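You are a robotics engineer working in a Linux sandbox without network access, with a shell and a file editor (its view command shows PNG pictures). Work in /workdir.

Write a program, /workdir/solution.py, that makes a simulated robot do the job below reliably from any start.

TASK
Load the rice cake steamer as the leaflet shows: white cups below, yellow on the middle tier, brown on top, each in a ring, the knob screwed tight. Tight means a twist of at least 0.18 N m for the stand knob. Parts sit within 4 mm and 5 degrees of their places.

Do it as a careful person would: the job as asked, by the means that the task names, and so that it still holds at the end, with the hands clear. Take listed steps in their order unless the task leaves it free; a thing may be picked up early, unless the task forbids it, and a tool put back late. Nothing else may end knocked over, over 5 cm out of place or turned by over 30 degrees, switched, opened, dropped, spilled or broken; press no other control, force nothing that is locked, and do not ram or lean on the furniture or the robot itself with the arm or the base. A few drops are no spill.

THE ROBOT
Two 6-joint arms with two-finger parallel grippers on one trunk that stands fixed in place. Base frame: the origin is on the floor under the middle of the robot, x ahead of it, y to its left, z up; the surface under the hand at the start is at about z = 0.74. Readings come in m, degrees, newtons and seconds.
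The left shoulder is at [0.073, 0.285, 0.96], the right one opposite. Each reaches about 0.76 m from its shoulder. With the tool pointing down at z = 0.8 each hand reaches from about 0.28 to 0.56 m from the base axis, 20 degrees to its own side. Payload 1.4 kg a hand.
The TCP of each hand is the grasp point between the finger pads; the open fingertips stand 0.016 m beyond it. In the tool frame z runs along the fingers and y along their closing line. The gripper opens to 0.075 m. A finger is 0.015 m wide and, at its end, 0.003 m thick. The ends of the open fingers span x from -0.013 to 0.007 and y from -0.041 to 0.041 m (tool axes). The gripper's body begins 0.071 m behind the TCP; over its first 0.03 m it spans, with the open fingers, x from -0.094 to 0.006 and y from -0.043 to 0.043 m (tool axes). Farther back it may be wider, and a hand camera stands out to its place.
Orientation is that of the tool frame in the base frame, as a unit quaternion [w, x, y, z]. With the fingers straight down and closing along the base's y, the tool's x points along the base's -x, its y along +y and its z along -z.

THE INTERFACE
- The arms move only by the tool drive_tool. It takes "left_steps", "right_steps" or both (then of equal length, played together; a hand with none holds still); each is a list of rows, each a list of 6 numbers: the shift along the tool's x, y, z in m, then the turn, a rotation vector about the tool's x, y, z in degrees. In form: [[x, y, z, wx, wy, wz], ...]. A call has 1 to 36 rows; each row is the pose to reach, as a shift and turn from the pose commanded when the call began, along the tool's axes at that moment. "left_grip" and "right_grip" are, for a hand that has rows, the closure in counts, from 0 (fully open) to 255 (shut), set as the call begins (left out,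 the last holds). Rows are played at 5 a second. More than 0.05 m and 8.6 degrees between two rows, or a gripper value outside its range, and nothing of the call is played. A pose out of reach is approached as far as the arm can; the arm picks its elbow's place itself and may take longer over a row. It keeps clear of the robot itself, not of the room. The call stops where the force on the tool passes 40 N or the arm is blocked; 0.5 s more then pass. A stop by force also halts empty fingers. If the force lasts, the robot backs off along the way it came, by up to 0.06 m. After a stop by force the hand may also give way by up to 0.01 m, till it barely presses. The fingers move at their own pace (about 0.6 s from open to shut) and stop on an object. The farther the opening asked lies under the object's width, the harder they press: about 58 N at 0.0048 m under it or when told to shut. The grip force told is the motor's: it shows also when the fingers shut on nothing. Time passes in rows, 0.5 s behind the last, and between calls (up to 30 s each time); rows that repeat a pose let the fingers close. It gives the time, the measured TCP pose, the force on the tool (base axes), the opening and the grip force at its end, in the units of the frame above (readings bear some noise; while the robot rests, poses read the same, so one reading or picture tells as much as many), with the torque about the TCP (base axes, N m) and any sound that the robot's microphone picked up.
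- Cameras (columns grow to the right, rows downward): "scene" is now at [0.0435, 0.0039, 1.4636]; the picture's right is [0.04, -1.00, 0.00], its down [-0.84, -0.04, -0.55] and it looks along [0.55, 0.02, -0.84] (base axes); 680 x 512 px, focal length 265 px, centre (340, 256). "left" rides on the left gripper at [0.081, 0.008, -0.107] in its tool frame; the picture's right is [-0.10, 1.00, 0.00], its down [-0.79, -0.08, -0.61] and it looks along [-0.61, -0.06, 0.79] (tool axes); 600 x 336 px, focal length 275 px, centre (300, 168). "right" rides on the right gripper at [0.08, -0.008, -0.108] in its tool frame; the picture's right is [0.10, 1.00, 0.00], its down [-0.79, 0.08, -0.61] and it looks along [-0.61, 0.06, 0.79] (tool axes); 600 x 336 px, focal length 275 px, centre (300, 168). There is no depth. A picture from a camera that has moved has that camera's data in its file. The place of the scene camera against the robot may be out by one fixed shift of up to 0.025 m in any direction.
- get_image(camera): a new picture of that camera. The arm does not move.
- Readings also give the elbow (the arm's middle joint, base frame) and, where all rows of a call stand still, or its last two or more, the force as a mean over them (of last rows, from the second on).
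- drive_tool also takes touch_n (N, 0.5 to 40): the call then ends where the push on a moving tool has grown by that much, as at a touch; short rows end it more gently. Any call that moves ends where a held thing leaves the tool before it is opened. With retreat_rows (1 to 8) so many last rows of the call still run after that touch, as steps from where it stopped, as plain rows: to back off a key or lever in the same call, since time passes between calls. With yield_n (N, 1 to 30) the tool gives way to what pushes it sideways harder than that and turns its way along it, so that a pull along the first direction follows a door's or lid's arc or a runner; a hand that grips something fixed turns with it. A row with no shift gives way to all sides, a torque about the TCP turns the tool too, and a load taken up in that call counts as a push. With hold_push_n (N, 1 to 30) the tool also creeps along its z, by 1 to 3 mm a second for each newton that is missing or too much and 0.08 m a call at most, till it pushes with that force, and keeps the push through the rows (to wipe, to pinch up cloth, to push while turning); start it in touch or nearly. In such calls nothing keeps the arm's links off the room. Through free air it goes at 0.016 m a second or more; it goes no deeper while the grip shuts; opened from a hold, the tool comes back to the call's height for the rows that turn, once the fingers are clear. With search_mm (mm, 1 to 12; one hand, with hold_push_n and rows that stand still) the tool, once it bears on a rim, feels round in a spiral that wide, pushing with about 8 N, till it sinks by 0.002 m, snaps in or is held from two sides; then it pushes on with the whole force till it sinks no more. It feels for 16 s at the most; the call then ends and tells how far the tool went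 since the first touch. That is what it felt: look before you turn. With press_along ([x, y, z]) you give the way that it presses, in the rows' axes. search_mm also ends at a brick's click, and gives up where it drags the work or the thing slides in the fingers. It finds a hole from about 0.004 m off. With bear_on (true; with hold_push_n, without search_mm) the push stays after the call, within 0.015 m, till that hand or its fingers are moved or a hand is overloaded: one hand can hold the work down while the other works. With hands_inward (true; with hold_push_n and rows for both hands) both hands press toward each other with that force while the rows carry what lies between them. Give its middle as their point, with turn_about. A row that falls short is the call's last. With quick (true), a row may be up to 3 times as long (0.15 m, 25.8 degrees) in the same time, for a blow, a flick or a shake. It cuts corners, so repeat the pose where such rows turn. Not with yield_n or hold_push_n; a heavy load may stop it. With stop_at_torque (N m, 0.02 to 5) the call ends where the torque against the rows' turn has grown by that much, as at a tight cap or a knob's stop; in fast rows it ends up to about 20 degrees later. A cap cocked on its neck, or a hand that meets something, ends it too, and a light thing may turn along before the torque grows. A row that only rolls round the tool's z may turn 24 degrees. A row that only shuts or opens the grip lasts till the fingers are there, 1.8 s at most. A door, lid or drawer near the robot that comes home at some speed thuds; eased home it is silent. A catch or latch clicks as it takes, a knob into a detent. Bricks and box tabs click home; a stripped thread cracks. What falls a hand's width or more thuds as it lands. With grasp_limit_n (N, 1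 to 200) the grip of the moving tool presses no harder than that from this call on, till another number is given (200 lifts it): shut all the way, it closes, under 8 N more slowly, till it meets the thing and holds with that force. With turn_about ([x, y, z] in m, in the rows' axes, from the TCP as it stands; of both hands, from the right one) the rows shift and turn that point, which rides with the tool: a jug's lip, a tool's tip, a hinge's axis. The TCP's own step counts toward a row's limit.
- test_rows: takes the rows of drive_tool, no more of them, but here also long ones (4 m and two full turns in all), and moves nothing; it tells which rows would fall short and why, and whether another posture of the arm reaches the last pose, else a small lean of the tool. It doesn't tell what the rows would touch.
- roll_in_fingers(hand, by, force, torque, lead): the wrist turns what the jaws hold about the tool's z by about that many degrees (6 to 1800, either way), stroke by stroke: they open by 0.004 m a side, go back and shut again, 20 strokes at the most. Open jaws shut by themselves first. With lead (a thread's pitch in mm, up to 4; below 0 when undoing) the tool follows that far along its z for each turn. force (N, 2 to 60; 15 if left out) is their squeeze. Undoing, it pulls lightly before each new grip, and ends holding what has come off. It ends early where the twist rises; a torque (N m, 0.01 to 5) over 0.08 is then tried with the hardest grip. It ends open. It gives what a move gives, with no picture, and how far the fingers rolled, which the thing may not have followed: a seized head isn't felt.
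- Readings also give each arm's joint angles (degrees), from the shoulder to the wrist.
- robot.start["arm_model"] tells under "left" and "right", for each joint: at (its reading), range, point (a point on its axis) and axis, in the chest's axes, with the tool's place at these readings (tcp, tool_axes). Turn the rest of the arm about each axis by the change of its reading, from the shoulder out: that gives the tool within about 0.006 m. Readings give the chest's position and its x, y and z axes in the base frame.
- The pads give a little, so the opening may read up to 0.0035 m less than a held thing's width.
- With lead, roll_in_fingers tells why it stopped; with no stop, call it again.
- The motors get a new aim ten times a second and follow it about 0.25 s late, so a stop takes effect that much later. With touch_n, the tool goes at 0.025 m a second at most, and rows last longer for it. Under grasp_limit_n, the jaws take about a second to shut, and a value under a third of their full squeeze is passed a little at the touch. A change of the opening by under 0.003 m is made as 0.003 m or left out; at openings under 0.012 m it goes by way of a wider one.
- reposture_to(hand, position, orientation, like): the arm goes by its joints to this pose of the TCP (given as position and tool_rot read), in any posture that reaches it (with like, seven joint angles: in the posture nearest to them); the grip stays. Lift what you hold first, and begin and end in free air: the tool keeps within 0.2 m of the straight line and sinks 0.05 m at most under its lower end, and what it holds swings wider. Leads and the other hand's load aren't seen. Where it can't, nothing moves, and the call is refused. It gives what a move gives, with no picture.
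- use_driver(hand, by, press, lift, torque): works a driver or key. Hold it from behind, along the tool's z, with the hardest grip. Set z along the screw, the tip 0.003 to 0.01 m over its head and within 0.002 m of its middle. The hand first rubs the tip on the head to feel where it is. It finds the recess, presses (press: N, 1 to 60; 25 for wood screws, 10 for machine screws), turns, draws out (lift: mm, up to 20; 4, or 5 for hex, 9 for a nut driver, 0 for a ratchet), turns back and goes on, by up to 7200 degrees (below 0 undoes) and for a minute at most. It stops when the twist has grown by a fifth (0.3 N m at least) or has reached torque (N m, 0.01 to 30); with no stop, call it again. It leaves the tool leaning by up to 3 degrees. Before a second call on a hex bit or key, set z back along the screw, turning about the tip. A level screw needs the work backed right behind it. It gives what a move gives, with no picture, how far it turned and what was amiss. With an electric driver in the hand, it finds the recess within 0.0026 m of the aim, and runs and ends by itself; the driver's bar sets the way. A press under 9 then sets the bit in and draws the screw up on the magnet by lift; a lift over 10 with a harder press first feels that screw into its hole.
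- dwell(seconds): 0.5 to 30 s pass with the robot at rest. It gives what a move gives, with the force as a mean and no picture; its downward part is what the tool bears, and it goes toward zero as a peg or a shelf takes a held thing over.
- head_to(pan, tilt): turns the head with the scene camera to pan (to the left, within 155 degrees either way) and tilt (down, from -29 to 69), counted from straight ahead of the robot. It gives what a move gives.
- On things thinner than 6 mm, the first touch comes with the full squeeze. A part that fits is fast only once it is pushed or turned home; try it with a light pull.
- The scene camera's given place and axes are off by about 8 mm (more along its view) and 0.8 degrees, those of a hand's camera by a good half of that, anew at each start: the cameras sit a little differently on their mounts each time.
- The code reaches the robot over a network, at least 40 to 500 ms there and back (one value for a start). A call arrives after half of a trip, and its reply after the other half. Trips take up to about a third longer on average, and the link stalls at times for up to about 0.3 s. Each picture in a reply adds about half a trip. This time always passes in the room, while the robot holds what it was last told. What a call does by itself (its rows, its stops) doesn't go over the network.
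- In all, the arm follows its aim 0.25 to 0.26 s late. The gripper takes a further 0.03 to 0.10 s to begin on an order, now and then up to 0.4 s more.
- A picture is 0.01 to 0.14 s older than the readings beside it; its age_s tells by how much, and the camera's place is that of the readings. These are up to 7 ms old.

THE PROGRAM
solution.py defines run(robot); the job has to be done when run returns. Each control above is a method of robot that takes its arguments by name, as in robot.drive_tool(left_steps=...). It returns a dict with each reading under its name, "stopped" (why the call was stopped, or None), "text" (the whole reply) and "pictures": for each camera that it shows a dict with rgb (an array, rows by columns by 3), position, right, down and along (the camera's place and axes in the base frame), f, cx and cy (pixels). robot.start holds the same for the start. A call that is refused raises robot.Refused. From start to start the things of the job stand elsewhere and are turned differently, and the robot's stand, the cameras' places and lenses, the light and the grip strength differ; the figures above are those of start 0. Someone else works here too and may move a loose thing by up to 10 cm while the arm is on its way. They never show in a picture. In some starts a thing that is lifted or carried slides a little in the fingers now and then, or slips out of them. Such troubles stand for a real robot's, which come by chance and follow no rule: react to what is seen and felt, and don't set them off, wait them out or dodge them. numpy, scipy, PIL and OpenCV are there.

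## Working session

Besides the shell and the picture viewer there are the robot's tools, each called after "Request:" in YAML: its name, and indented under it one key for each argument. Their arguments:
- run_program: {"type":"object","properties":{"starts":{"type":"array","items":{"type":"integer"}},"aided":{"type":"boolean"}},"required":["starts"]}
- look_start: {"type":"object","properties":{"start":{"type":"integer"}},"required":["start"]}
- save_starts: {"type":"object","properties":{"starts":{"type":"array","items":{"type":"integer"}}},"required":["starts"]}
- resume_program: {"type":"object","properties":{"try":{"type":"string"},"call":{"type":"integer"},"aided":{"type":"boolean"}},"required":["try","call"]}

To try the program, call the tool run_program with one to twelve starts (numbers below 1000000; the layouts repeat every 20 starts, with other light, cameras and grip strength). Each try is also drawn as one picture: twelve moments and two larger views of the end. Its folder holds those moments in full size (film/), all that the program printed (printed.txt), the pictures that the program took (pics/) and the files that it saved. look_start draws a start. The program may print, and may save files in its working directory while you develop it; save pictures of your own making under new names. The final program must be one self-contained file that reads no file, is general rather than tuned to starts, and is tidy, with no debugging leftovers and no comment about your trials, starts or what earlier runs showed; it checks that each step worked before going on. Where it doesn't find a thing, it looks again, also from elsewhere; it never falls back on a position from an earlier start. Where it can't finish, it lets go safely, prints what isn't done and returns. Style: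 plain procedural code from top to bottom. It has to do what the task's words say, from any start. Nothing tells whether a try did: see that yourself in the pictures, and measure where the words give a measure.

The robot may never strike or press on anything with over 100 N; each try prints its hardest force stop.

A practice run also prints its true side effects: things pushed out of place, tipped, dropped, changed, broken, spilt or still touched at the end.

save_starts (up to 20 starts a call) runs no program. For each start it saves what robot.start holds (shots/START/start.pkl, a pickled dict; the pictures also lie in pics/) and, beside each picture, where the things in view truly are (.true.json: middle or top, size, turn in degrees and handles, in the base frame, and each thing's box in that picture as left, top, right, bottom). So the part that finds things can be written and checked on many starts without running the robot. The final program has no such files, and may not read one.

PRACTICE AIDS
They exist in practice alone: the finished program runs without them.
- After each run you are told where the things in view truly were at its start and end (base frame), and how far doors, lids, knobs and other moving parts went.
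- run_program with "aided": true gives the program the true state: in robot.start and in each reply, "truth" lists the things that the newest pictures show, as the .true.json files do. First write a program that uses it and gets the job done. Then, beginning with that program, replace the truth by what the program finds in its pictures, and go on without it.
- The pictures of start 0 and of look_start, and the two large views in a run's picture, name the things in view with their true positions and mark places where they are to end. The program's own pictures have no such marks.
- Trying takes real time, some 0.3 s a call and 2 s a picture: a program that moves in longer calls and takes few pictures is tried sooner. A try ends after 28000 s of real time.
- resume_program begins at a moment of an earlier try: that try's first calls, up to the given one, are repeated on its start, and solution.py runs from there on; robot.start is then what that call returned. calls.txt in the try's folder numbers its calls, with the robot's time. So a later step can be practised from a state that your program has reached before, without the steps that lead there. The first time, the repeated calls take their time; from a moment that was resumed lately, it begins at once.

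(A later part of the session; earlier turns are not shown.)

```bash
cd /workdir; ls; ls parts dev; cat build.sh; wc -l parts/*.py
```

```text
build.sh
dev
parts
pics
runs
shots
solution.py
start0
tmp
dev:
e1.py
e2.py
e3.py
explib.py
explore_all.py
fitpat.py
kin.py
kin2.py
layouts.py
mont.py
sol.py
spy1.py
t1.py
t2.py
t3.py
t4.py
t5.py
t6.py
t7.py
t8.py
util.py
vis0.py
wrap.py

parts:
00_head.py
10_kin.py
20_cam.py
30_space.py
40_move.py
50_calib.py
90_run.py
#!/bin/bash
# build.sh [dev files...] : with arguments, appends the development wrapper
cd /workdir; cat parts/*.py > dev/sol.py
if [ $# -gt 0 ]; then cat dev/sol.py dev/wrap.py "$@" > solution.py; else cp dev/sol.py solution.py; fi
python3 -c "import ast;ast.parse(open('/workdir/solution.py').read())"
   42 parts/00_head.py
  107 parts/10_kin.py
  181 parts/20_cam.py
  140 parts/30_space.py
  130 parts/40_move.py
  168 parts/50_calib.py
   15 parts/90_run.py
  783 total
```

```bash
cd /workdir; cat parts/00_head.py parts/10_kin.py parts/20_cam.py
```

```text
"""Load the rice cake steamer: white cups, tier, yellow cups, tier, brown cups, knob.

Lengths are in metres and angles in degrees. A pose is [x, y, z, heading, tilt, side]:
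at zero angles the fingers point down and the hand's camera is on the robot's side.
"""
import cv2
import numpy as np
from scipy import ndimage
from scipy.optimize import least_squares, minimize
from scipy.spatial.transform import Rotation

# The robot.
HANDS = ("left", "right")
SHOULDER = {"left": np.array([0.06, 0.3, 0.96]), "right": np.array([0.06, -0.3, 0.96])}
UPPER_ARM, FOREARM, WRIST_LINK = 0.264, np.array([0.245, 0.0, 0.06]), 0.074
WRIST_TO_TCP = np.array([0.044, 0.0, 0.1664])
JOINT_LOW = np.array([-140.0, -85.0, 24.0, -86.0, -85.0, -116.0])
JOINT_HIGH = np.array([140.0, 115.0, 170.0, 86.0, 85.0, 116.0])
JOINT_FRICTION = np.array([0.3, 0.8, 0.85, 0.55, 0.7, 0.65])
FULL_OPENING = 0.075
PARK = {"left": np.array([0.09, 0.51, 0.99, 80.0, 0.0, 0.0]),
        "right": np.array([0.25, -0.37, 0.99, -10.0, 0.0, 0.0])}
DOWN = np.diag([-1.0, 1.0, -1.0])
UP = np.array([0.0, 0.0, 1.0])

# The parts. A plate's heights count from its upper face.
TABLE_Z, MAT_Z = 0.74, 0.75
PLATE_R, PLATE_THICK, STAND_PLATE_H, TIER_PITCH = 0.0825, 0.003, 0.021, 0.042
SLEEVE_R, SLEEVE_H, POST_R, POST_H = 0.011, 0.039, 0.004, 0.138
RING_AT, RING_H = 0.052, 0.004
CUP_R, CUP_H = 0.024, 0.028
KNOB_R, KNOB_H = 0.015, 0.025
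HOLES = np.array([[r * np.cos(np.radians(a + 90 * k)), r * np.sin(np.radians(a + 90 * k)), 0.0]
                  for k in range(4)
                  for r, a in ((0.030, 0), (0.044, 0), (0.058, 0), (0.070, 8), (0.070, -8))])
COLOURS = ("white", "yellow", "brown")

# The grid on which the table is mapped.
GRID = 0.002
GRID_X, GRID_Y = np.arange(0.12, 0.9, GRID), np.arange(-0.6, 0.86, GRID)


# ---------------------------------------------------------------- geometry

def turn(axis, angle):
    """Rotations about the x, y or z axis (0, 1, 2)."""
    c, s = np.cos(np.radians(angle)), np.sin(np.radians(angle))
    R = np.zeros(np.shape(angle) + (3, 3))
    i, j = (axis + 1) % 3, (axis + 2) % 3
    R[..., axis, axis] = 1
    R[..., i, i] = R[..., j, j] = c
    R[..., j, i], R[..., i, j] = s, -s
    return R


def from_rotvec(w):
    return cv2.Rodrigues(np.radians(np.asarray(w, float)))[0]


def to_rotvec(R):
    return Rotation.from_matrix(R).as_rotvec(degrees=True)


def wrap(angle, period=360.0):
    return (angle + period / 2) % period - period / 2


def bearing(v):
    return np.degrees(np.arctan2(v[..., 1], v[..., 0]))


def lean(R):
    """The angle between a thing's own axis and the vertical."""
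    return float(np.degrees(np.arccos(np.clip(R[2, 2], -1, 1))))


def flat_distance(a, b):
    return float(np.hypot(a[0] - b[0], a[1] - b[1]))


def axes_of(pose):
    return turn(2, pose[..., 3]) @ turn(1, -pose[..., 4]) @ turn(0, pose[..., 5]) @ DOWN


def pose_of(p, R):
    M = R @ DOWN
    angles = np.stack([np.arctan2(M[..., 1, 0], M[..., 0, 0]), np.arcsin(np.clip(M[..., 2, 0], -1, 1)),
                       np.arctan2(M[..., 2, 1], M[..., 2, 2])], -1)
    return np.concatenate([np.broadcast_to(p, angles.shape), np.degrees(angles)], -1)


def raised(pose, height):
    return pose + np.array([0, 0, height, 0, 0, 0])


def forward(hand, q):
    """The TCP's place and axes at the joint angles q."""
    swing, upper = turn(2, q[..., 0]), turn(1, q[..., 1])
    fore, link = turn(1, q[..., 1] + q[..., 2] - 90), turn(1, q[..., 1] + q[..., 2] + q[..., 3] - 180)
    wrist = np.array([0.02, 0, 0]) + upper @ (UP * UPPER_ARM) + fore @ FOREARM - link @ (UP * WRIST_LINK)
    R = swing @ link @ turn(0, q[..., 4]) @ turn(2, q[..., 5]) @ DOWN
    return SHOULDER[hand] + (swing @ wrist[..., None])[..., 0] + R @ WRIST_TO_TCP, R


def inverse(hand, p, R):
    """The joint angles for a place and axes; out of reach, the elbow comes out straight."""
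    wrist = p - R @ WRIST_TO_TCP - SHOULDER[hand]
    swing = bearing(wrist)
    M = turn(2, -swing) @ R @ DOWN
    pitch = np.arctan2(M[..., 0, 2], M[..., 2, 2])
    r = np.hypot(wrist[..., 0], wrist[..., 1]) - 0.02 + WRIST_LINK * np.sin(pitch)
    z = wrist[..., 2] + WRIST_LINK * np.cos(pitch)
    fore = np.linalg.norm(FOREARM)
    bend = np.arccos(np.clip((r * r + z * z - UPPER_ARM ** 2 - fore ** 2) / (2 * UPPER_ARM * fore), -1, 1))
    shoulder = np.arctan2(r, z) - np.arctan2(fore * np.sin(bend), UPPER_ARM + fore * np.cos(bend))
    elbow = bend + np.arctan2(FOREARM[2], FOREARM[0])
    return np.degrees(np.stack([np.radians(swing), shoulder, elbow, pitch + np.pi - shoulder - elbow,
                                -np.arcsin(np.clip(M[..., 1, 2], -1, 1)),
                                np.arctan2(M[..., 1, 0], M[..., 1, 1])], -1))


def joint_error(errors, q):
    """How far the links stand from what the motors read: fixed offsets and sag under gravity."""
    sag = np.zeros(np.shape(q))
    sag[..., 1] = errors[6] * (np.sin(np.radians(q[..., 1])) - 0.3)
    sag[..., 3] = errors[7] * np.sin(np.radians(q[..., 1] + q[..., 2] + q[..., 3]))
    return errors[:6] + sag


def true_place(arm, q=None):
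    q = arm["q"] if q is None else q
    return forward(arm["hand"], q + joint_error(arm["errors"], q))


def true_pose(arm):
    return pose_of(*true_place(arm))


def joints_for(arm, pose):
    """The motor angles that bring the real hand to a pose."""
    q = inverse(arm["hand"], pose[..., :3], axes_of(pose))
    return q - joint_error(arm["errors"], q - joint_error(arm["errors"], q))


def joint_room(q):
    """The least distance of any joint from its limits."""
    return np.minimum(q - JOINT_LOW, JOINT_HIGH - q).min(-1)


# ---------------------------------------------------------------- pictures

def make_view(picture):
    u, _, vt = np.linalg.svd(np.array([picture["right"], picture["down"], picture["along"]], float).T)
    return {"rgb": picture["rgb"].astype(np.float32), "p": np.array(picture["position"], float), "R": u @ vt,
            "f": picture["f"], "c": np.array([picture["cx"] - 0.5, picture["cy"] - 0.5])}


def project(view, points):
    q = (np.asarray(points) - view["p"]) @ view["R"]
    return view["f"] * q[..., :2] / np.maximum(q[..., 2:], 1e-3) + view["c"]


def onto_plane(view, pixels, point, normal=UP):
    d = (np.asarray(pixels, float) - view["c"]) / view["f"]
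    d = np.concatenate([d, np.ones(d.shape[:-1] + (1,))], -1) @ view["R"].T
    return view["p"] + d * (np.dot(point - view["p"], normal) / (d @ normal))[..., None]


def sample(image, pixels):
    """The image at sub-pixel places (rows, columns, 2); zero outside it."""
    pixels = pixels.astype(np.float32)
    return cv2.remap(image, pixels[..., 0], pixels[..., 1], cv2.INTER_LINEAR, borderValue=0)


def warmth(rgb):
    """Red against blue: below zero on the mat, near zero on steel, above it on wood and batter."""
    return (rgb[..., 0] - rgb[..., 2]) / (rgb.sum(-1) + 15)


def disc(radius):
    return cv2.getStructuringElement(cv2.MORPH_ELLIPSE, (2 * radius + 1, 2 * radius + 1))


def dark_spots(view, p, R, half):
    """Spots the size of a steam hole on the plane (p, R): their places on it and their pixels."""
    step = 0.0006
    g = np.arange(-half, half, step)
    X, Y = np.meshgrid(g, g)
    grey = sample(view["rgb"].mean(2) + 4, project(view, p + X[..., None] * R[:, 0] + Y[..., None] * R[:, 1]))
    inside = cv2.erode((grey > 0).astype(np.uint8), disc(7), borderValue=0) > 0
    soft = cv2.GaussianBlur(grey, (0, 0), 1.2)
    dip = cv2.GaussianBlur(1 - soft / np.maximum(cv2.morphologyEx(soft, cv2.MORPH_CLOSE, disc(8)), 1), (0, 0), 2)
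    peaks = (dip == cv2.dilate(dip, disc(5))) & (dip > 0.08) & inside
    yy, xx = np.mgrid[-9:10, -9:10]
    rr = np.hypot(xx, yy)
    around = (rr > 7) & (rr < 9.5)
    slope = np.linalg.pinv(np.c_[np.ones(around.sum()), xx[around], yy[around]])
    spots = []
    for y, x in np.argwhere(peaks[9:-9, 9:-9]) + 9:
        patch = soft[y - 9:y + 10, x - 9:x + 10]
        k = slope @ patch[around]
        dark = 1 - patch / np.maximum(k[0] + k[1] * xx + k[2] * yy, 1)
        depth = dark[rr < 2.5].mean()
        if depth > 0.1 and np.percentile(dark[around], 92) < 0.5 * depth:
            weight = np.clip(dark - 0.4 * depth, 0, 0.5 * depth) * (rr < 7.5)
            spots.append(np.array([g[x], g[y]]) + step * np.array([(weight * xx).sum(), (weight * yy).sum()]) / weight.sum())
    spots = np.array(spots).reshape(-1, 2)
    return spots, project(view, p + spots @ R[:, :2].T)


def pixel_slopes(view, p, R, points):
    """The pixels of a thing's points, and how they change with its shift and turn (radians)."""
    arms = points @ R.T
    q = (arms + p - view["p"]) @ view["R"]
    D = np.zeros((len(points), 2, 3))
    D[:, 0, 0] = D[:, 1, 1] = 1
    D[:, :, 2] = -q[:, :2] / q[:, 2:]
    D = (D * (view["f"] / q[:, 2])[:, None, None]) @ view["R"].T
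    return view["f"] * q[:, :2] / q[:, 2:] + view["c"], np.concatenate([D, np.cross(arms[:, None, :], D)], 2)


def belief_rows(p, R, belief):
    """Least-squares rows that hold a thing near the place and axis that it is believed to have."""
    axis, spread, tilt = R[:, 2], np.broadcast_to(belief["spread"], 3), np.radians(belief["tilt"])
    rows = np.zeros((6, 6))
    rows[:3, :3] = np.diag(1 / spread)
    rows[3:, 3:] = (np.eye(3) - np.outer(axis, axis)) / tilt + np.outer(axis, axis)
    return rows, np.r_[(belief["p"] - p) / spread, np.cross(axis, belief["R"][:, 2]) / tilt]


def fit_holes(view, spots, pairs, p, R, belief):
    """The plate's pose, and its covariance, from pairs {hole: spot}."""
    noise = 0.2
    for step in range(6):
        pixels, slopes = pixel_slopes(view, p, R, HOLES[list(pairs)])
        miss = (spots[list(pairs.values())] - pixels) / noise
        weight = 1 / np.sqrt(1 + (miss ** 2).sum(1) / 4 * (step > 2))
        rows, rest = belief_rows(p, R, belief)
        A = np.vstack([(slopes * weight[:, None, None]).reshape(-1, 6) / noise, rows])
        cov = np.linalg.inv(A.T @ A)
        change = cov @ A.T @ np.r_[(miss * weight[:, None]).ravel(), rest]
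        p, R = p + change[:3], from_rotvec(np.degrees(change[3:])) @ R
    return p, R, cov


def grow_match(view, spots, pairs, p, R, belief):
    """Add holes to a match, those first whose pixels are best foretold."""
    for _ in range(8):
        p, R, cov = fit_holes(view, spots, pairs, p, R, belief)
        pixels, slopes = pixel_slopes(view, p, R, HOLES)
        doubt = slopes @ cov @ slopes.transpose(0, 2, 1) + 0.09 * np.eye(2)
        miss = spots[None] - pixels[:, None]
        far = np.einsum("hsi,hij,hsj->hs", miss, np.linalg.inv(doubt), miss)
        fitting = [h for h in np.argsort(np.linalg.det(doubt)) if far[h].min() < 12]
        fresh = [h for h in fitting if h not in pairs][:max(2, len(pairs) // 2)]
        grown = {h: int(far[h].argmin()) for h in fitting if h in pairs or h in fresh}
        if grown == pairs:
            break
        pairs = grown
        if len(pairs) < 3:
            break
    return pairs, p, R, cov


def find_plate(view, p, R=np.eye(3), reach=0.05, spread=0.03, tilt=5.0, least=7):
    """The pose of a plate within reach of p, from the pattern of its steam holes, or None."""
    belief = {"p": p, "R": R, "spread": spread, "tilt": tilt}
    places, spots = dark_spots(view, p, R, 0.08 + reach)
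    if len(places) < least:
        return None
    at, holes = places @ [1, 1j], HOLES[:, :2] @ [1, 1j]
    guesses = []
    for h, k in ((0, 1), (1, 2), (0, 2), (2, 3), (2, 4), (3, 4), (0, 5)):
        scale = (at[None] - at[:, None]) / (holes[k] - holes[h])
        middle = at[:, None] - scale * holes[h]
        for a, b in np.argwhere((abs(abs(scale) - 1) < 0.06 + tilt / 20) & (abs(middle) < reach)):
            miss = abs(middle[a, b] + scale[a, b] * holes[:, None] - at[None]).min(1)
            guesses.append((-np.exp(-miss / 0.003).sum(), {h: a, k: b}, middle[a, b], np.angle(scale[a, b], deg=True)))
    best = ({},)
    for _, pairs, middle, yaw in sorted(guesses, key=lambda guess: guess[0])[:12]:
        match = grow_match(view, spots, pairs, p + R[:, :2] @ [middle.real, middle.imag], R @ turn(2, yaw), belief)
        best = max(best, match, key=lambda m: len(m[0]))
        if len(best[0]) >= 10:
            break
    if len(best[0]) < min(least, 5):
        return None
    places, spots = dark_spots(view, best[1], best[2], 0.082)
    gaps = np.linalg.norm(HOLES[:, None, :2] - places[None], axis=2)
    pairs = {h: int(gaps[h].argmin()) for h in range(len(HOLES)) if len(places) and gaps[h].min() < 0.001}
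    if len(pairs) < 3:
        return None
    pairs, p, found, cov = grow_match(view, spots, pairs, best[1], best[2], belief)
    if len(pairs) < least:
        return None
    quarter = 90 * np.round(bearing((R.T @ found)[:, 0]) / 90)
    return {"p": p, "R": found @ turn(2, -quarter), "cov": cov, "holes": len(pairs)}


def finger_outline():
    """Points on the open fingers' outline in tool axes, with the picture's side that is outside."""
    z = np.linspace(-0.024, 0.013, 20)
    back = np.c_[np.interp(z, [-0.024, 0, 0.01, 0.014], [-0.033, -0.018, -0.0098, -0.0062]), np.full(20, 0.0375), z]
    z = np.linspace(-0.044, 0.013, 20)
    front = np.c_[np.full(20, 0.0065), np.interp(z, [-0.045, -0.012, 0.004, 0.016], [0.0587, 0.0447, 0.0417, 0.0396]), z]
    one = np.vstack([back, front, np.tile([0.0055, 0.0388, 0.016], (5, 1))])
    outward = np.repeat([[-1.0, 0.0], [1.0, 0.0], [0.0, -1.0]], [20, 20, 5], axis=0)
    return np.vstack([one, one * [1, -1, 1]]), np.vstack([outward, outward * [-1, 1]])


def find_mount(arm, views):
    """Where the hand's camera really sits on its mount, from the fingers' outline in its pictures."""
    image = cv2.GaussianBlur(np.mean([np.log(v["rgb"].mean(2) + 20) for v in views], 0), (0, 0), 0.6)
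    points, outward = finger_outline()
    place, axes = arm["told_mount"]

    def contrast(shifts, twist, gap):
        view = dict(views[0], p=place, R=from_rotvec(twist) @ axes)
        pixels = project(view, points - shifts[:, None])
        step = sample(image, pixels + gap * outward) - sample(image, pixels - gap * outward)
        return np.tanh(step / 0.6).mean(1)

    across, along = np.arange(-0.012, 0.0125, 0.001), np.arange(-0.024, 0.025, 0.002)
    shifts = np.stack(np.meshgrid(across, across, along), -1).reshape(-1, 3) @ axes.T
    start = shifts[contrast(shifts, np.zeros(3), 2.0).argmax()]
    fit = minimize(lambda x: 0.002 * (x[3:] ** 2).sum() - contrast(x[None, :3] / 1000, x[3:], 0.9)[0],
                   np.r_[start * 1000, 0, 0, 0], method="Nelder-Mead",
                   options={"initial_simplex": np.r_[start * 1000, 0, 0, 0] + np.vstack([np.zeros(6), np.diag([1, 1, 1, .3, .3, .3])])})
    return np.r_[fit.x[:3] / 1000, fit.x[3:]], -fit.fun
```

```bash
cd /workdir; cat parts/30_space.py parts/40_move.py
```

```text
# ---------------------------------------------------------------- free space

def hand_points(hand, opening):
    """Points on the surface of the fingers, gripper and camera, in tool axes."""
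    half, points = opening / 2, []
    for z in np.linspace(0.016, -0.056, 10):
        back = np.interp(z, [-0.06, -0.02, 0, 0.016], [-0.075, -0.033, -0.019, -0.011])
        thick = np.interp(z, [-0.06, -0.045, -0.012, 0.016], [0.024, 0.021, 0.007, 0.003])
        points += [(x, s * (half + thick), z) for s in (-1, 1) for x in np.linspace(back, 0.007, int((0.007 - back) / 0.01) + 2)]
        points += [(x, s * half, z) for s in (-1, 1) for x in (back, 0.007)]
    for z, wide, step in ((-0.062, max(half + 0.024, 0.05), 0.01), (-0.08, 0.05, 0.02), (-0.1, 0.05, 0.02)):
        xs, ys = np.linspace(-0.094, 0.007, int(0.1 / step) + 1), np.linspace(-wide, wide, int(0.1 / step) + 1)
        points += [(x, y, z) for x in xs for y in ys if z > -0.07 or x in xs[[0, -1]] or abs(y) == wide]
    points += [(-0.044 + 0.032 * np.cos(a), 0.032 * np.sin(a), z)
               for a in np.linspace(0, 2 * np.pi, 10, endpoint=False) for z in (-0.125, -0.15)]
    side = 0.008 if hand == "left" else -0.008
    cube = np.stack(np.meshgrid(*[[-0.017, 0, 0.017]] * 3), -1).reshape(-1, 3) @ turn(1, -37.6).T
    bracket = [(x, side * x / 0.08 + y, -0.115 - 0.2 * (0.08 - x)) for x in np.arange(-0.01, 0.08, 0.012) for y in (-0.007, 0.007)]
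    return np.vstack([points, cube + [0.088, side, -0.116], bracket])


def circle(radius, z, count):
    a = np.linspace(0, 2 * np.pi, count, endpoint=False)
    return np.c_[radius * np.cos(a), radius * np.sin(a), np.full(count, z)]


def body_points(arm, opening=None):
    """The hand's points and those of what it holds."""
    points = hand_points(arm["hand"], arm["opening"] if opening is None else opening)
    held = arm["held"]
    if held is None:
        return points
    shape = {"cup": np.vstack([circle(CUP_R, 0, 12), circle(0.019, -CUP_H, 12)]),
             "knob": np.vstack([circle(KNOB_R, 0, 8), circle(0.01, -KNOB_H, 8)]),
             "tier": np.vstack([circle(r, -PLATE_THICK, int(r * 450)) for r in np.linspace(0.006, PLATE_R, 7)])}[held["kind"]]
    return np.vstack([points, held["p"] + shape @ held["R"].T])


def top_plate(job):
    """The middle of the uppermost plate on the stand."""
    return job["stand"]["p"] + UP * TIER_PITCH * job["level"]


def ring_place(job, ring):
    return top_plate(job) + turn(2, job["top_yaw"] + 45 + 90 * ring) @ [RING_AT, 0, 0]


def obstacles(job, skip=None):
    """What stands on the table, as upright cylinders (x, y, radius, top)."""
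    plate = top_plate(job)
    found = [(*plate[:2], PLATE_R, plate[2] + RING_H), (*plate[:2], SLEEVE_R, plate[2] + SLEEVE_H),
             (*plate[:2], POST_R, job["stand"]["p"][2] + POST_H)]
    found += [(*ring_place(job, ring)[:2], CUP_R, plate[2] + CUP_H) for ring in job["filled"]]
    for thing in job["things"]:
        x, y, z = thing["p"]
        if thing["kind"] == "tier":
            found.append((x, y, PLATE_R, z + RING_H + PLATE_R * np.sin(np.radians(lean(thing["R"])))))
        if thing is not skip:
            found.append({"cup": (x, y, CUP_R, z + CUP_R * np.sin(np.radians(lean(thing["R"])))),
                          "knob": (x, y, KNOB_R, z), "tier": (x, y, SLEEVE_R, z + SLEEVE_H)}[thing["kind"]])
    return np.array(found + job["clutter"])


def clearance(job, arm, poses, points, cylinders):
    """For each pose, the least gap between the given points (or the wrist's motor) and the room."""
    R = axes_of(poses)
    q = inverse(arm["hand"], poses[:, :3], R)
    link = turn(2, q[:, 0]) @ turn(1, q[:, 1] + q[:, 2] + q[:, 3] - 180)
    motor = np.array([(x, y, z) for x in (0.04, 0.06, 0.085) for y, z in ((-0.03, 0), (-0.02, -0.025), (0, -0.033), (0.02, -0.025), (0.03, 0))])
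    cloud = np.concatenate([points @ R.transpose(0, 2, 1),
                            motor @ link.transpose(0, 2, 1) - (R @ WRIST_TO_TCP)[:, None]], 1) + poses[:, None, :3]
    x, y, z = cloud.astype(np.float32).transpose(2, 0, 1)
    back = job["back"][np.clip((y - GRID_Y[0]) / GRID, 0, len(GRID_Y) - 1).astype(int)]
    gap = np.minimum.reduce([z - MAT_Z + 0.006, np.maximum(x - 0.17, z - 0.865), y - job["wall"],
                             0.866 * (back - x) + 0.5 * (z - TABLE_Z)]).min(1)
    for cx, cy, radius, top in cylinders:
        near = np.hypot(poses[:, 0] - cx, poses[:, 1] - cy) < radius + 0.22
        near &= z.min(1) < top + 0.04
        if near.any():
            out, over = np.hypot(x[near] - cx, y[near] - cy) - radius, z[near] - top
            apart = np.where((out > 0) & (over > 0), np.hypot(out, over), np.maximum(out, over))
            gap[near] = np.minimum(gap[near], apart.min(1))
    return np.minimum(gap, 0.04)


def to_polar(hand, pose):
    offset = pose[:3] - SHOULDER[hand]
    return np.array([np.hypot(*offset[:2]), bearing(offset), pose[2], wrap(pose[3] - bearing(offset)), pose[4], pose[5]])


def from_polar(hand, polar):
    r, a = polar[..., 0], np.radians(polar[..., 1])
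    return np.stack([SHOULDER[hand][0] + r * np.cos(a), SHOULDER[hand][1] + r * np.sin(a), polar[..., 2],
                     polar[..., 1] + polar[..., 3], polar[..., 4], polar[..., 5]], -1)


def leg_length(a, b):
    """The way between two polar poses, with a turn of 7 degrees counted as 0.04 m."""
    d = b - a
    shift = np.linalg.norm([d[0], np.radians(d[1]) * max(a[0], b[0]), d[2]])
    return max(shift, np.linalg.norm([d[1] + d[3], d[4], d[5]]) * 0.04 / 7)


def plan_route(job, arm, goal, skip=None):
    """The corners (polar poses) of a short route to the goal that keeps clear of everything, or None."""
    hand, points, cylinders = arm["hand"], body_points(arm), obstacles(job, skip)
    start, end = to_polar(hand, true_pose(arm)), to_polar(hand, goal)
    routes = [[start, end]]
    rng = np.random.default_rng(0)
    for _ in range(400):
        top = min(max(start[2], end[2]) + rng.uniform(0, 0.15), 1.02) if rng.random() < 0.7 else rng.uniform(0.86, 1.0)
        pull = rng.choice([1, 1, 0.93, 0.85, 0.7], 2)
        first, last = start.copy(), end.copy()
        for corner, factor in zip((first, last), pull):
            corner[0], corner[2] = max(corner[0] * factor, min(corner[0], 0.24)), max(top, corner[2] - 0.1 * (factor < 1))
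            corner[3] *= rng.choice([1, 1, 0.9])
        middle = (first + last) / 2
        middle[0] = max(middle[0] * rng.uniform(0.6, 1), 0.22)
        routes.append([start, first, last, end] if rng.random() < 0.6 else [start, first, middle, last, end])
    routes.sort(key=lambda route: sum(leg_length(a, b) + 0.03 for a, b in zip(route, route[1:])))
    ends = from_polar(hand, np.array([start, end]))
    end_gaps, end_room = clearance(job, arm, ends, points, cylinders), joint_room(joints_for(arm, ends))
    best, best_margin = None, -0.012
    for route in routes:
        polar = np.vstack([np.linspace(a, b, int(leg_length(a, b) / 0.015) + 2) for a, b in zip(route, route[1:])])
        poses = from_polar(hand, polar)
        if joint_room(joints_for(arm, poses)).min() < min(0, end_room.min() - 0.3):
            continue
        away = np.linalg.norm(poses[:, None, :3] - ends[:, :3], axis=2) + 0.001 * abs(wrap(poses[:, None, 3] - ends[:, 3]))
        needed = np.minimum((end_gaps - 0.002 + 0.25 * np.maximum(away - 0.03, 0)).min(1), 0.022)
        if (clearance(job, arm, poses[::4], points, cylinders) - needed[::4]).min() < best_margin:
            continue
        gaps = clearance(job, arm, poses, points, cylinders)
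        if (gaps >= needed).all():
            return route
        if (gaps - needed).min() > best_margin and (gaps > np.minimum(needed, 0.006)).all():
            best, best_margin = route, (gaps - needed).min()
    return best


# ---------------------------------------------------------------- moving

def read_place(reply, hand):
    w, x, y, z = reply[hand + "_tool_rot"]
    return np.array(reply[hand + "_position"]), Rotation.from_quat([x, y, z, w]).as_matrix()


def new_arm(start, hand):
    p, R = read_place(start, hand)
    view, q = make_view(start["pictures"][hand]), inverse(hand, p, R)
    mount = R.T @ (view["p"] - p), R.T @ view["R"]
    return {"hand": hand, "q": q, "aim": q, "aim_known": False, "errors": np.zeros(8), "told_mount": mount,
            "mount": mount, "lag": np.array([-JOINT_FRICTION, JOINT_FRICTION]), "opening": FULL_OPENING,
            "held": None, "reply": start}


def take_readings(job, reply):
    for hand, arm in job["arms"].items():
        arm["q"] = inverse(hand, *read_place(reply, hand))
        arm["opening"], arm["reply"] = reply[hand + "_opening"], reply


def drive(job, arm, aims, opening=None, **options):
    """Play motor aims as rows. False where the robot cut the call short."""
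    hand, aims = arm["hand"], list(aims)
    if opening is not None:
        options[hand + "_grip"] = int(np.clip(round(255 * (1 - opening / FULL_OPENING)), 0, 255))
    while aims:
        p0, R0 = forward(hand, arm["aim"])
        rows, last = [np.zeros(6)], arm["aim"]
        while aims and len(rows) <= 36 and np.linalg.norm(rows[-1][3:]) < 100:
            for share in (1, 0.5, 0.25, 0.1, 0.02):
                aim = last + share * (aims[0] - last)
                p, R = forward(hand, aim)
                row = np.r_[R0.T @ (p - p0), to_rotvec(R0.T @ R)]
                if np.linalg.norm((row - rows[-1])[:3]) < 0.049 and np.linalg.norm((row - rows[-1])[3:]) < 8.5:
                    break
            if share == 1:
                aims.pop(0)
            rows.append(row)
            last = aim
        reply = job["robot"].drive_tool(**{hand + "_steps": np.array(rows[1:]).tolist()}, **options)
        take_readings(job, reply)
        arm["aim"] = last
        if reply["stopped"] or "as far as the arm can" in reply["text"]:
            arm["aim"], arm["aim_known"] = arm["q"], False
            return False
    return True


def reset_aim(job, arm):
    """In free air, set the motors' aim to a known value."""
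    q = np.clip(arm["q"], JOINT_LOW, JOINT_HIGH)
    p, R = forward(arm["hand"], q)
    x, y, z, w = Rotation.from_matrix(R).as_quat().tolist()
    try:
        take_readings(job, job["robot"].reposture_to(hand=arm["hand"], position=p.tolist(), orientation=[w, x, y, z]))
    except job["robot"].Refused:
        return
    arm["aim"], arm["aim_known"] = q, True


def follow(job, arm, path, opening=None, rest=1):
    """Follow motor angles, leading each joint by the lag that its friction causes."""
    steps = np.diff(np.vstack([arm["q"], path]), axis=0)
    lead, aims = np.clip(arm["aim"] - arm["q"], *arm["lag"]), []
    for q, step in zip(path, steps):
        lead = np.clip(lead + 6 * step, *arm["lag"])
        aims.append(np.clip(q + lead, JOINT_LOW - 1.5, JOINT_HIGH + 1.5))
    done = drive(job, arm, aims + aims[-1:] * rest, opening)
    if done and arm["aim_known"] and np.linalg.norm(steps.sum(0)) > 25:
        lag = np.clip(arm["aim"] - arm["q"], -2.5 * JOINT_FRICTION, 2.5 * JOINT_FRICTION)
        for side, sign in enumerate((-1, 1)):
            slid = (sign * steps[-3:].sum(0) > 0.5) & (sign * lag > 0)
            arm["lag"][side, slid] += 0.25 * (lag - arm["lag"][side])[slid]
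    return done


def eased(start, end, rows):
    """Rows from start to end that begin and end gently."""
    pace = np.minimum(np.minimum(np.arange(rows) + 0.7, rows - np.arange(rows) - 0.6), 2.5)
    return start + (np.cumsum(pace) / pace.sum())[:, None] * (end - start)


def travel(job, arm, goal, opening=None, skip=None):
    """Go to a pose by a clear route."""
    if not arm["aim_known"]:
        reset_aim(job, arm)
    route = plan_route(job, arm, goal, skip)
    if route is None:
        return False
    stride = 0.042 if arm["held"] is None else 0.032
    legs = [eased(a, b, int(leg_length(a, b) / stride + 2.8)) for a, b in zip(route, route[1:]) if leg_length(a, b) > 0.001]
    polar = np.vstack(legs + [route[-1]])
    return follow(job, arm, joints_for(arm, from_polar(arm["hand"], polar)), opening)


def straight(job, arm, goal, stride=0.012, opening=None):
    """Go to a nearby pose in a straight line."""
    start = true_pose(arm)
    goal = np.r_[goal[:3], start[3] + wrap(goal[3] - start[3]), goal[4:]]
    rows = int(max(np.linalg.norm(goal[:3] - start[:3]) / stride, np.linalg.norm(goal[3:] - start[3:]) / 5) + 2.5)
    return follow(job, arm, joints_for(arm, eased(start, goal, rows)), opening)


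def look(job, arm):
    """A picture from the resting hand's camera, placed where that camera really is."""
    place, axes = arm["told_mount"]
    for _ in range(3):
        view = make_view(job["robot"].get_image(camera=arm["hand"])["pictures"][arm["hand"]])
        R = view["R"] @ axes.T
        p = view["p"] - R @ place
        moved = np.linalg.norm(p - forward(arm["hand"], arm["q"])[0])
        arm["q"] = view["q"] = inverse(arm["hand"], p, R)
        if moved < 0.0007:
            break
    p, R = true_place(arm)
    return dict(view, p=p + R @ arm["mount"][0], R=R @ arm["mount"][1])


def look_from_head(job):
    view = make_view(job["robot"].get_image(camera="scene")["pictures"]["scene"])
    return dict(view, p=view["p"] + job["head_error"][:3], R=from_rotvec(job["head_error"][3:]) @ view["R"])


def park(job, arm):
    if np.linalg.norm(true_pose(arm)[:3] - PARK[arm["hand"]][:3]) > 0.03:
        travel(job, arm, PARK[arm["hand"]])
```

```bash
cd /workdir; cat parts/50_calib.py parts/90_run.py dev/wrap.py dev/spy1.py dev/util.py dev/mont.py
```

```text
# ---------------------------------------------------------------- the table, seen from the head

def table_map(view, z):
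    """The picture laid out on the table's grid, as if all that it shows were at height z."""
    X, Y = np.meshgrid(GRID_X, GRID_Y, indexing="ij")
    return sample(view["rgb"], project(view, np.stack([X, Y, np.full(X.shape, z)], -1)))


def map_room(job, view):
    """Find the mat, the foot of the leaflet behind it and the limit to the right."""
    image = cv2.GaussianBlur(table_map(view, MAT_Z), (0, 0), 1)
    warm, bright = warmth(image), image.mean(2)
    labels, count = ndimage.label(ndimage.binary_opening((warm < -0.16) & (bright > 25), disc(2)))
    if count == 0:
        return False
    blue = labels == np.bincount(labels.ravel())[1:].argmax() + 1
    corners = cv2.boxPoints(cv2.minAreaRect(np.argwhere(blue)[:, ::-1].astype(np.float32)))
    mat = cv2.fillConvexPoly(np.zeros(blue.shape, np.uint8), np.round(corners).astype(np.int32), 1)
    job["mat"] = (ndimage.distance_transform_edt(mat) - ndimage.distance_transform_edt(1 - mat)) * GRID
    job["wall"] = GRID_Y[int(corners[:, 0].min())] - 0.3
    pale = (abs(warm) < 0.1) & (bright > 1.3 * np.median(bright[blue])) & (job["mat"] < 0)
    pale &= (GRID_X > GRID_X[int(corners[:, 1].mean())])[:, None]
    pale = ndimage.binary_opening(ndimage.binary_closing(pale, disc(2)), np.ones((12, 45)))
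    job["back"] = ndimage.minimum_filter1d(np.where(pale.any(0), GRID_X[pale.argmax(0)], 1.0), 21)
    return True


def on_map(field, p):
    return field[int(np.clip(round((p[0] - GRID_X[0]) / GRID), 0, len(GRID_X) - 1)),
                 int(np.clip(round((p[1] - GRID_Y[0]) / GRID), 0, len(GRID_Y) - 1))]


def steel_discs(job, view, count):
    """The rough middles of the plates: grey discs on a coloured ground."""
    image = table_map(view, MAT_Z + 0.01)
    grey = ((abs(warmth(image)) < 0.11) & (image.mean(2) > 0.75 * np.median(image.mean(2)[job["mat"] > 0]))).astype(np.float32)
    inner, outer = np.pad(disc(38), 12).astype(np.float32), disc(50).astype(np.float32)
    outer[np.pad(disc(45), 5) > 0] = 0
    score = cv2.filter2D(grey, -1, inner / inner.sum() - outer / outer.sum()) * (job["mat"] > -0.04)
    middles = []
    while len(middles) < count and score.max() > 0.4:
        i, j = np.unravel_index(score.argmax(), score.shape)
        middles.append(np.array([GRID_X[i], GRID_Y[j], MAT_Z + 0.01]))
        cv2.circle(score, (int(j), int(i)), 70, 0, -1)
    return middles


def post_contrast(view, middle):
    """How clearly a thin bar rises from a plate's middle."""
    foot, tip = project(view, middle + np.outer([0.06, 0.135], UP))
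    across = np.array([tip[1] - foot[1], foot[0] - tip[0]]) / np.linalg.norm(tip - foot)
    unit = view["f"] * POST_R / np.linalg.norm(middle + 0.1 * UP - view["p"])
    strip = sample(view["rgb"], np.linspace(foot, tip, 24)[:, None] + np.outer(np.arange(-12, 13) * unit / 2, across))
    bend = np.linalg.norm(strip[:, 4:-4] - (strip[:, :-8] + strip[:, 8:]) / 2, axis=2)
    return float(np.percentile(bend[:, 4:-4], 30, axis=0).max())


# ---------------------------------------------------------------- calibration

def viewpoint(job, arm, target, distance=0.2, heading=None, tilt=None):
    """A free pose from which the hand's camera sees the target in front of its fingers."""
    hand = arm["hand"]
    toward = bearing(target - SHOULDER[hand])
    grid = np.stack(np.meshgrid(toward + np.arange(-105, 106, 15.0), np.arange(-20, 46, 10.0), [0.0],
                                distance * np.array([1, 1.2, 1.45, 1.75, 2.1])), -1).reshape(-1, 4)
    R = axes_of(np.c_[np.zeros((len(grid), 3)), grid[:, :3]])
    sight = np.array([-0.4, 0, 0.917])
    poses = np.c_[target - (R @ sight) * grid[:, 3:] - R @ arm["mount"][0], grid[:, :3]]
    cost = grid[:, 3] / distance * 60 + abs(grid[:, 1] - (5 if tilt is None else tilt))
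    cost += abs(wrap(grid[:, 0] - (true_pose(arm)[3] if heading is None else toward + heading))) * (0.1 if heading is None else 0.6)
    fit = (joint_room(joints_for(arm, poses)) > 5) & (np.hypot(*(poses[:, :2] - SHOULDER[hand][:2]).T) > 0.2)
    poses, cost = poses[fit], cost[fit]
    if len(poses):
        fit = clearance(job, arm, poses, body_points(arm), obstacles(job)) > job["doubt"]
        poses, cost = poses[fit], cost[fit]
    return poses[cost.argmin()] if len(poses) else None


def sighting(view, plate, **labels):
    """A plate's pose in the camera's axes, weighted by how well it is known."""
    to_camera = np.kron(np.eye(2), view["R"].T)
    cov = to_camera @ plate["cov"] @ to_camera.T
    if "hand" in labels:
        cov += np.diag([0.0006] * 3 + [0.003] * 3) ** 2
    return dict(labels, p=view["R"].T @ (plate["p"] - view["p"]), R=view["R"].T @ plate["R"],
                weight=np.linalg.cholesky(np.linalg.inv(cov)).T)


def adjust(job, head, sightings, mounts, plates):
    """Fit the joints' offsets, the cameras' mounts and the plates' poses to all sightings."""
    def mount_of(hand, x):
        place, axes = job["arms"][hand]["told_mount"]
        return place + x[:3], from_rotvec(x[3:]) @ axes

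    def misfit(x):
        arms, head_error, poses = dict(zip(HANDS, x[:28].reshape(2, 14))), x[28:34], x[34:].reshape(-1, 6)
        rows = []
        for seen in sightings:
            if "hand" in seen:
                errors = arms[seen["hand"]]
                p, R = forward(seen["hand"], seen["q"] + joint_error(errors, seen["q"]))
                place, axes = mount_of(seen["hand"], errors[8:])
                p, R = p + R @ place, R @ axes
            else:
                p, R = head["p"] + head_error[:3], from_rotvec(head_error[3:]) @ head["R"]
            pose = poses[seen["plate"]]
            plate = from_rotvec([*pose[3:5], 0]) @ turn(2, pose[5])
            plate = plate @ turn(2, 90 * np.round(bearing((plate.T @ R @ seen["R"])[:, 0]) / 90))
            rows.append(seen["weight"] @ np.r_[R.T @ (pose[:3] - p) - seen["p"], cv2.Rodrigues(R.T @ plate @ seen["R"].T)[0][:, 0]])
        for hand, errors in arms.items():
            tips = np.array([[0.0055, 0.0388, 0.016], [0.0055, -0.0388, 0.016]])
            (place, axes), (seen_place, seen_axes) = mount_of(hand, errors[8:]), mount_of(hand, mounts[hand])
            rows += [errors[:6] / 3, (errors[6:8] - [0.6, 0.2]) / 0.4, errors[11:] / 0.5,
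                     ((tips - place) @ axes - (tips - seen_place) @ seen_axes).ravel() / 0.0004]
        rows += [head_error / [0.02, 0.02, 0.02, 1, 1, 1], (poses[0, 2:5] - [MAT_Z + STAND_PLATE_H, 0, 0]) / [0.0005, 0.05, 0.05]]
        return np.concatenate(rows)

    start = np.concatenate([np.r_[job["arms"][h]["errors"], mounts[h]] for h in HANDS] + [job["head_error"]]
                           + [np.r_[plate["p"], 0, 0, bearing(plate["R"][:, 0])] for plate in plates])
    scale = np.concatenate([[1] * 8 + [0.003] * 3 + [1] * 3] * 2 + [[0.003] * 3 + [1] * 3] * (1 + len(plates)))
    x = least_squares(misfit, start, x_scale=scale, max_nfev=8).x
    fit = least_squares(misfit, x, x_scale=scale, loss="soft_l1", f_scale=2, max_nfev=8)
    for hand, errors in zip(HANDS, fit.x[:28].reshape(2, 14)):
        job["arms"][hand].update(errors=errors[:8], mount=mount_of(hand, errors[8:]))
    job["head_error"] = fit.x[28:34]
    for plate, pose in zip(plates, fit.x[34:].reshape(-1, 6)):
        plate.update(p=pose[:3], R=from_rotvec([*pose[3:5], 0]) @ turn(2, pose[5]))
    return np.linalg.norm(fit.fun[:6 * len(sightings)].reshape(-1, 6), axis=1)


def calibrate(job):
    """Find the plates, and use them to learn where the hands and cameras really are."""
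    job["head_error"] = np.zeros(6)
    head = look_from_head(job)
    middles = steel_discs(job, head, 3) if map_room(job, head) else []
    if len(middles) < 3:
        return False
    middles.sort(key=lambda middle: -post_contrast(head, middle))
    plates, sightings = [], []
    for index, middle in enumerate(middles):
        p = onto_plane(head, project(head, middle), UP * (MAT_Z + (PLATE_THICK if index else STAND_PLATE_H)))
        plates.append({"kind": "tier", "p": p, "R": np.eye(3)})
        seen = find_plate(head, p, reach=0.02)
        if seen:
            sightings.append(sighting(head, seen, plate=index))
            plates[-1]["R"] = seen["R"]
    job.update(stand=plates[0], things=plates[1:], doubt=0.035, clutter=[(*plates[0]["p"][:2], 0.03, MAT_Z + 0.17), (0.4, 0.0, 1.0, MAT_Z + 0.05)])
    mounts = {}
    for hand, arm in job["arms"].items():
        views = [make_view(job["robot"].start["pictures"][hand])]
        tour = [(0, -50, 0), (0, 0, 25), (0, 50, 0), (0, 0, -10)] + [(1, -60, 10), (2, 60, -10)] * (hand == "left")
        for index, heading, tilt in tour:
            pose = viewpoint(job, arm, plates[index]["p"], 0.24, heading, tilt)
            if pose is not None and travel(job, arm, pose):
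                views.append(look(job, arm))
                for number, plate in enumerate(plates):
                    seen = find_plate(views[-1], plate["p"], reach=0.08, least=9)
                    if seen:
                        sightings.append(sighting(views[-1], seen, plate=number, hand=hand, q=views[-1]["q"]))
        park(job, arm)
        mounts[hand], contrast = find_mount(arm, views)
        if contrast < 0.1 or sum(seen.get("hand") == hand for seen in sightings) < 2:
            return False
    misses = adjust(job, head, sightings, mounts, plates)
    job.update(doubt=0.022, clutter=[], top_yaw=bearing(plates[0]["R"][:, 0]))
    return misses.max() < 12


def new_job(robot):
    return {"robot": robot, "arms": {hand: new_arm(robot.start, hand) for hand in HANDS}, "head_error": np.zeros(6),
            "stand": {"p": np.array([2.0, 0.0, MAT_Z]), "R": np.eye(3)}, "level": 0, "top_yaw": 0.0, "filled": [],
            "things": [], "clutter": [(0.4, 0.0, 1.0, 0.93)], "back": np.full(len(GRID_Y), 0.6), "wall": -0.62, "doubt": 0.035}


def run(robot):
    job = new_job(robot)
    for arm in job["arms"].values():
        park(job, arm)
    take_readings(job, robot.head_to(pan=15, tilt=58))
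    ok = calibrate(job)
    print("calibrated", ok)
    look_from_head(job)
    return job

# ======================= development wrapper =======================
import pickle as _pk, time as _tm, types as _ty, traceback as _tb
_LOG=[]
_main=run
def _spy(name,show):
    f=globals()[name]
    def g(*a,**k):
        t=_tm.process_time();r=f(*a,**k);s=show(a,k,r)
        if s is not None: print('  [%d] %s %s (%.1fs)'%(len(_LOG),name,s,_tm.process_time()-t))
        return r
    globals()[name]=g
def _state(job):
    d={k:v for k,v in job.items() if k not in('robot','mat')}
    d['arms']={h:{k:v for k,v in a.items() if k!='reply'} for h,a in job['arms'].items()}
    return _pk.dumps(d)
_JOB=[]
_nj=new_job
def new_job(robot):
    _JOB.append(_nj(robot));return _JOB[-1]
def _proxy(robot):
    P=_ty.SimpleNamespace(start=robot.start,Refused=robot.Refused)
    def mk(n):
        def f(**k):
            r=getattr(robot,n)(**k)
            _LOG.append((n,k,r,_state(_JOB[-1]) if _JOB and n=='get_image' else None))
            if n!='get_image':
                x=[l for l in r['text'].split('\n') if not l.startswith(('left_','right_','time_s','chest','head pan')) and 'joints allow' not in l]
                if x or r['stopped']: print('  [%d] %s'%(len(_LOG),n),r['stopped'],x)
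            return r
        return f
    for n in ('drive_tool','get_image','reposture_to','head_to','dwell','test_rows','roll_in_fingers'): setattr(P,n,mk(n))
    return P
np.set_printoptions(precision=4,suppress=True,linewidth=170)
def run(robot):
    try: (globals().get('dev_main') or _main)(_proxy(robot))
    except Exception: _tb.print_exc(file=__import__('sys').stdout)
    finally: _pk.dump(dict(start=robot.start,log=_LOG,end=_state(_JOB[-1]) if _JOB else None,mat=_JOB[-1].get('mat') if _JOB else None),open('log.pkl','wb'))
_spy('adjust',lambda a,k,r:'n=%d max=%.1f med=%.1f %s'%(len(r),r.max(),np.median(r),a[4][0]['p']))
_spy('find_mount',lambda a,k,r:'%s %.2f'%((r[0]*[1000,1000,1000,1,1,1]).round(1),r[1]))
_spy('travel',lambda a,k,r:None if r else 'FAILED %s'%a[2])
import sys,pickle,glob,json,cv2,numpy as np
sys.path.insert(0,'/workdir/dev')
from mont import mont
np.set_printoptions(precision=4,suppress=True,linewidth=170)
def loadlog(run):
    f=glob.glob(f'/workdir/runs/{run}*/log.pkl')[0]
    return pickle.load(open(f,'rb'))
def pics(L,c):
    out=[];last=None
    for tag,r,cmd in L:
        if 'time_s' in r: last=r
        if c in r.get('pictures',{}): out.append((r['pictures'][c],last,r))
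    return out
import sys,cv2,numpy as np
def mont(ims,cols,out='/workdir/tmp/a.png',scale=1):
    ims=[cv2.imread(i) if isinstance(i,str) else i for i in ims]
    h=max(i.shape[0] for i in ims);w=max(i.shape[1] for i in ims)
    ims=[cv2.copyMakeBorder(i,0,h-i.shape[0],0,w-i.shape[1],0) for i in ims]
    while len(ims)%cols: ims.append(ims[0]*0)
    m=np.vstack([np.hstack(ims[i:i+cols]) for i in range(0,len(ims),cols)])
    if scale!=1: m=cv2.resize(m,None,fx=scale,fy=scale,interpolation=cv2.INTER_CUBIC if scale>1 else cv2.INTER_AREA)
    cv2.imwrite(out,m)
if __name__=='__main__': mont(sys.argv[4:],int(sys.argv[2]),sys.argv[1],float(sys.argv[3]))
```

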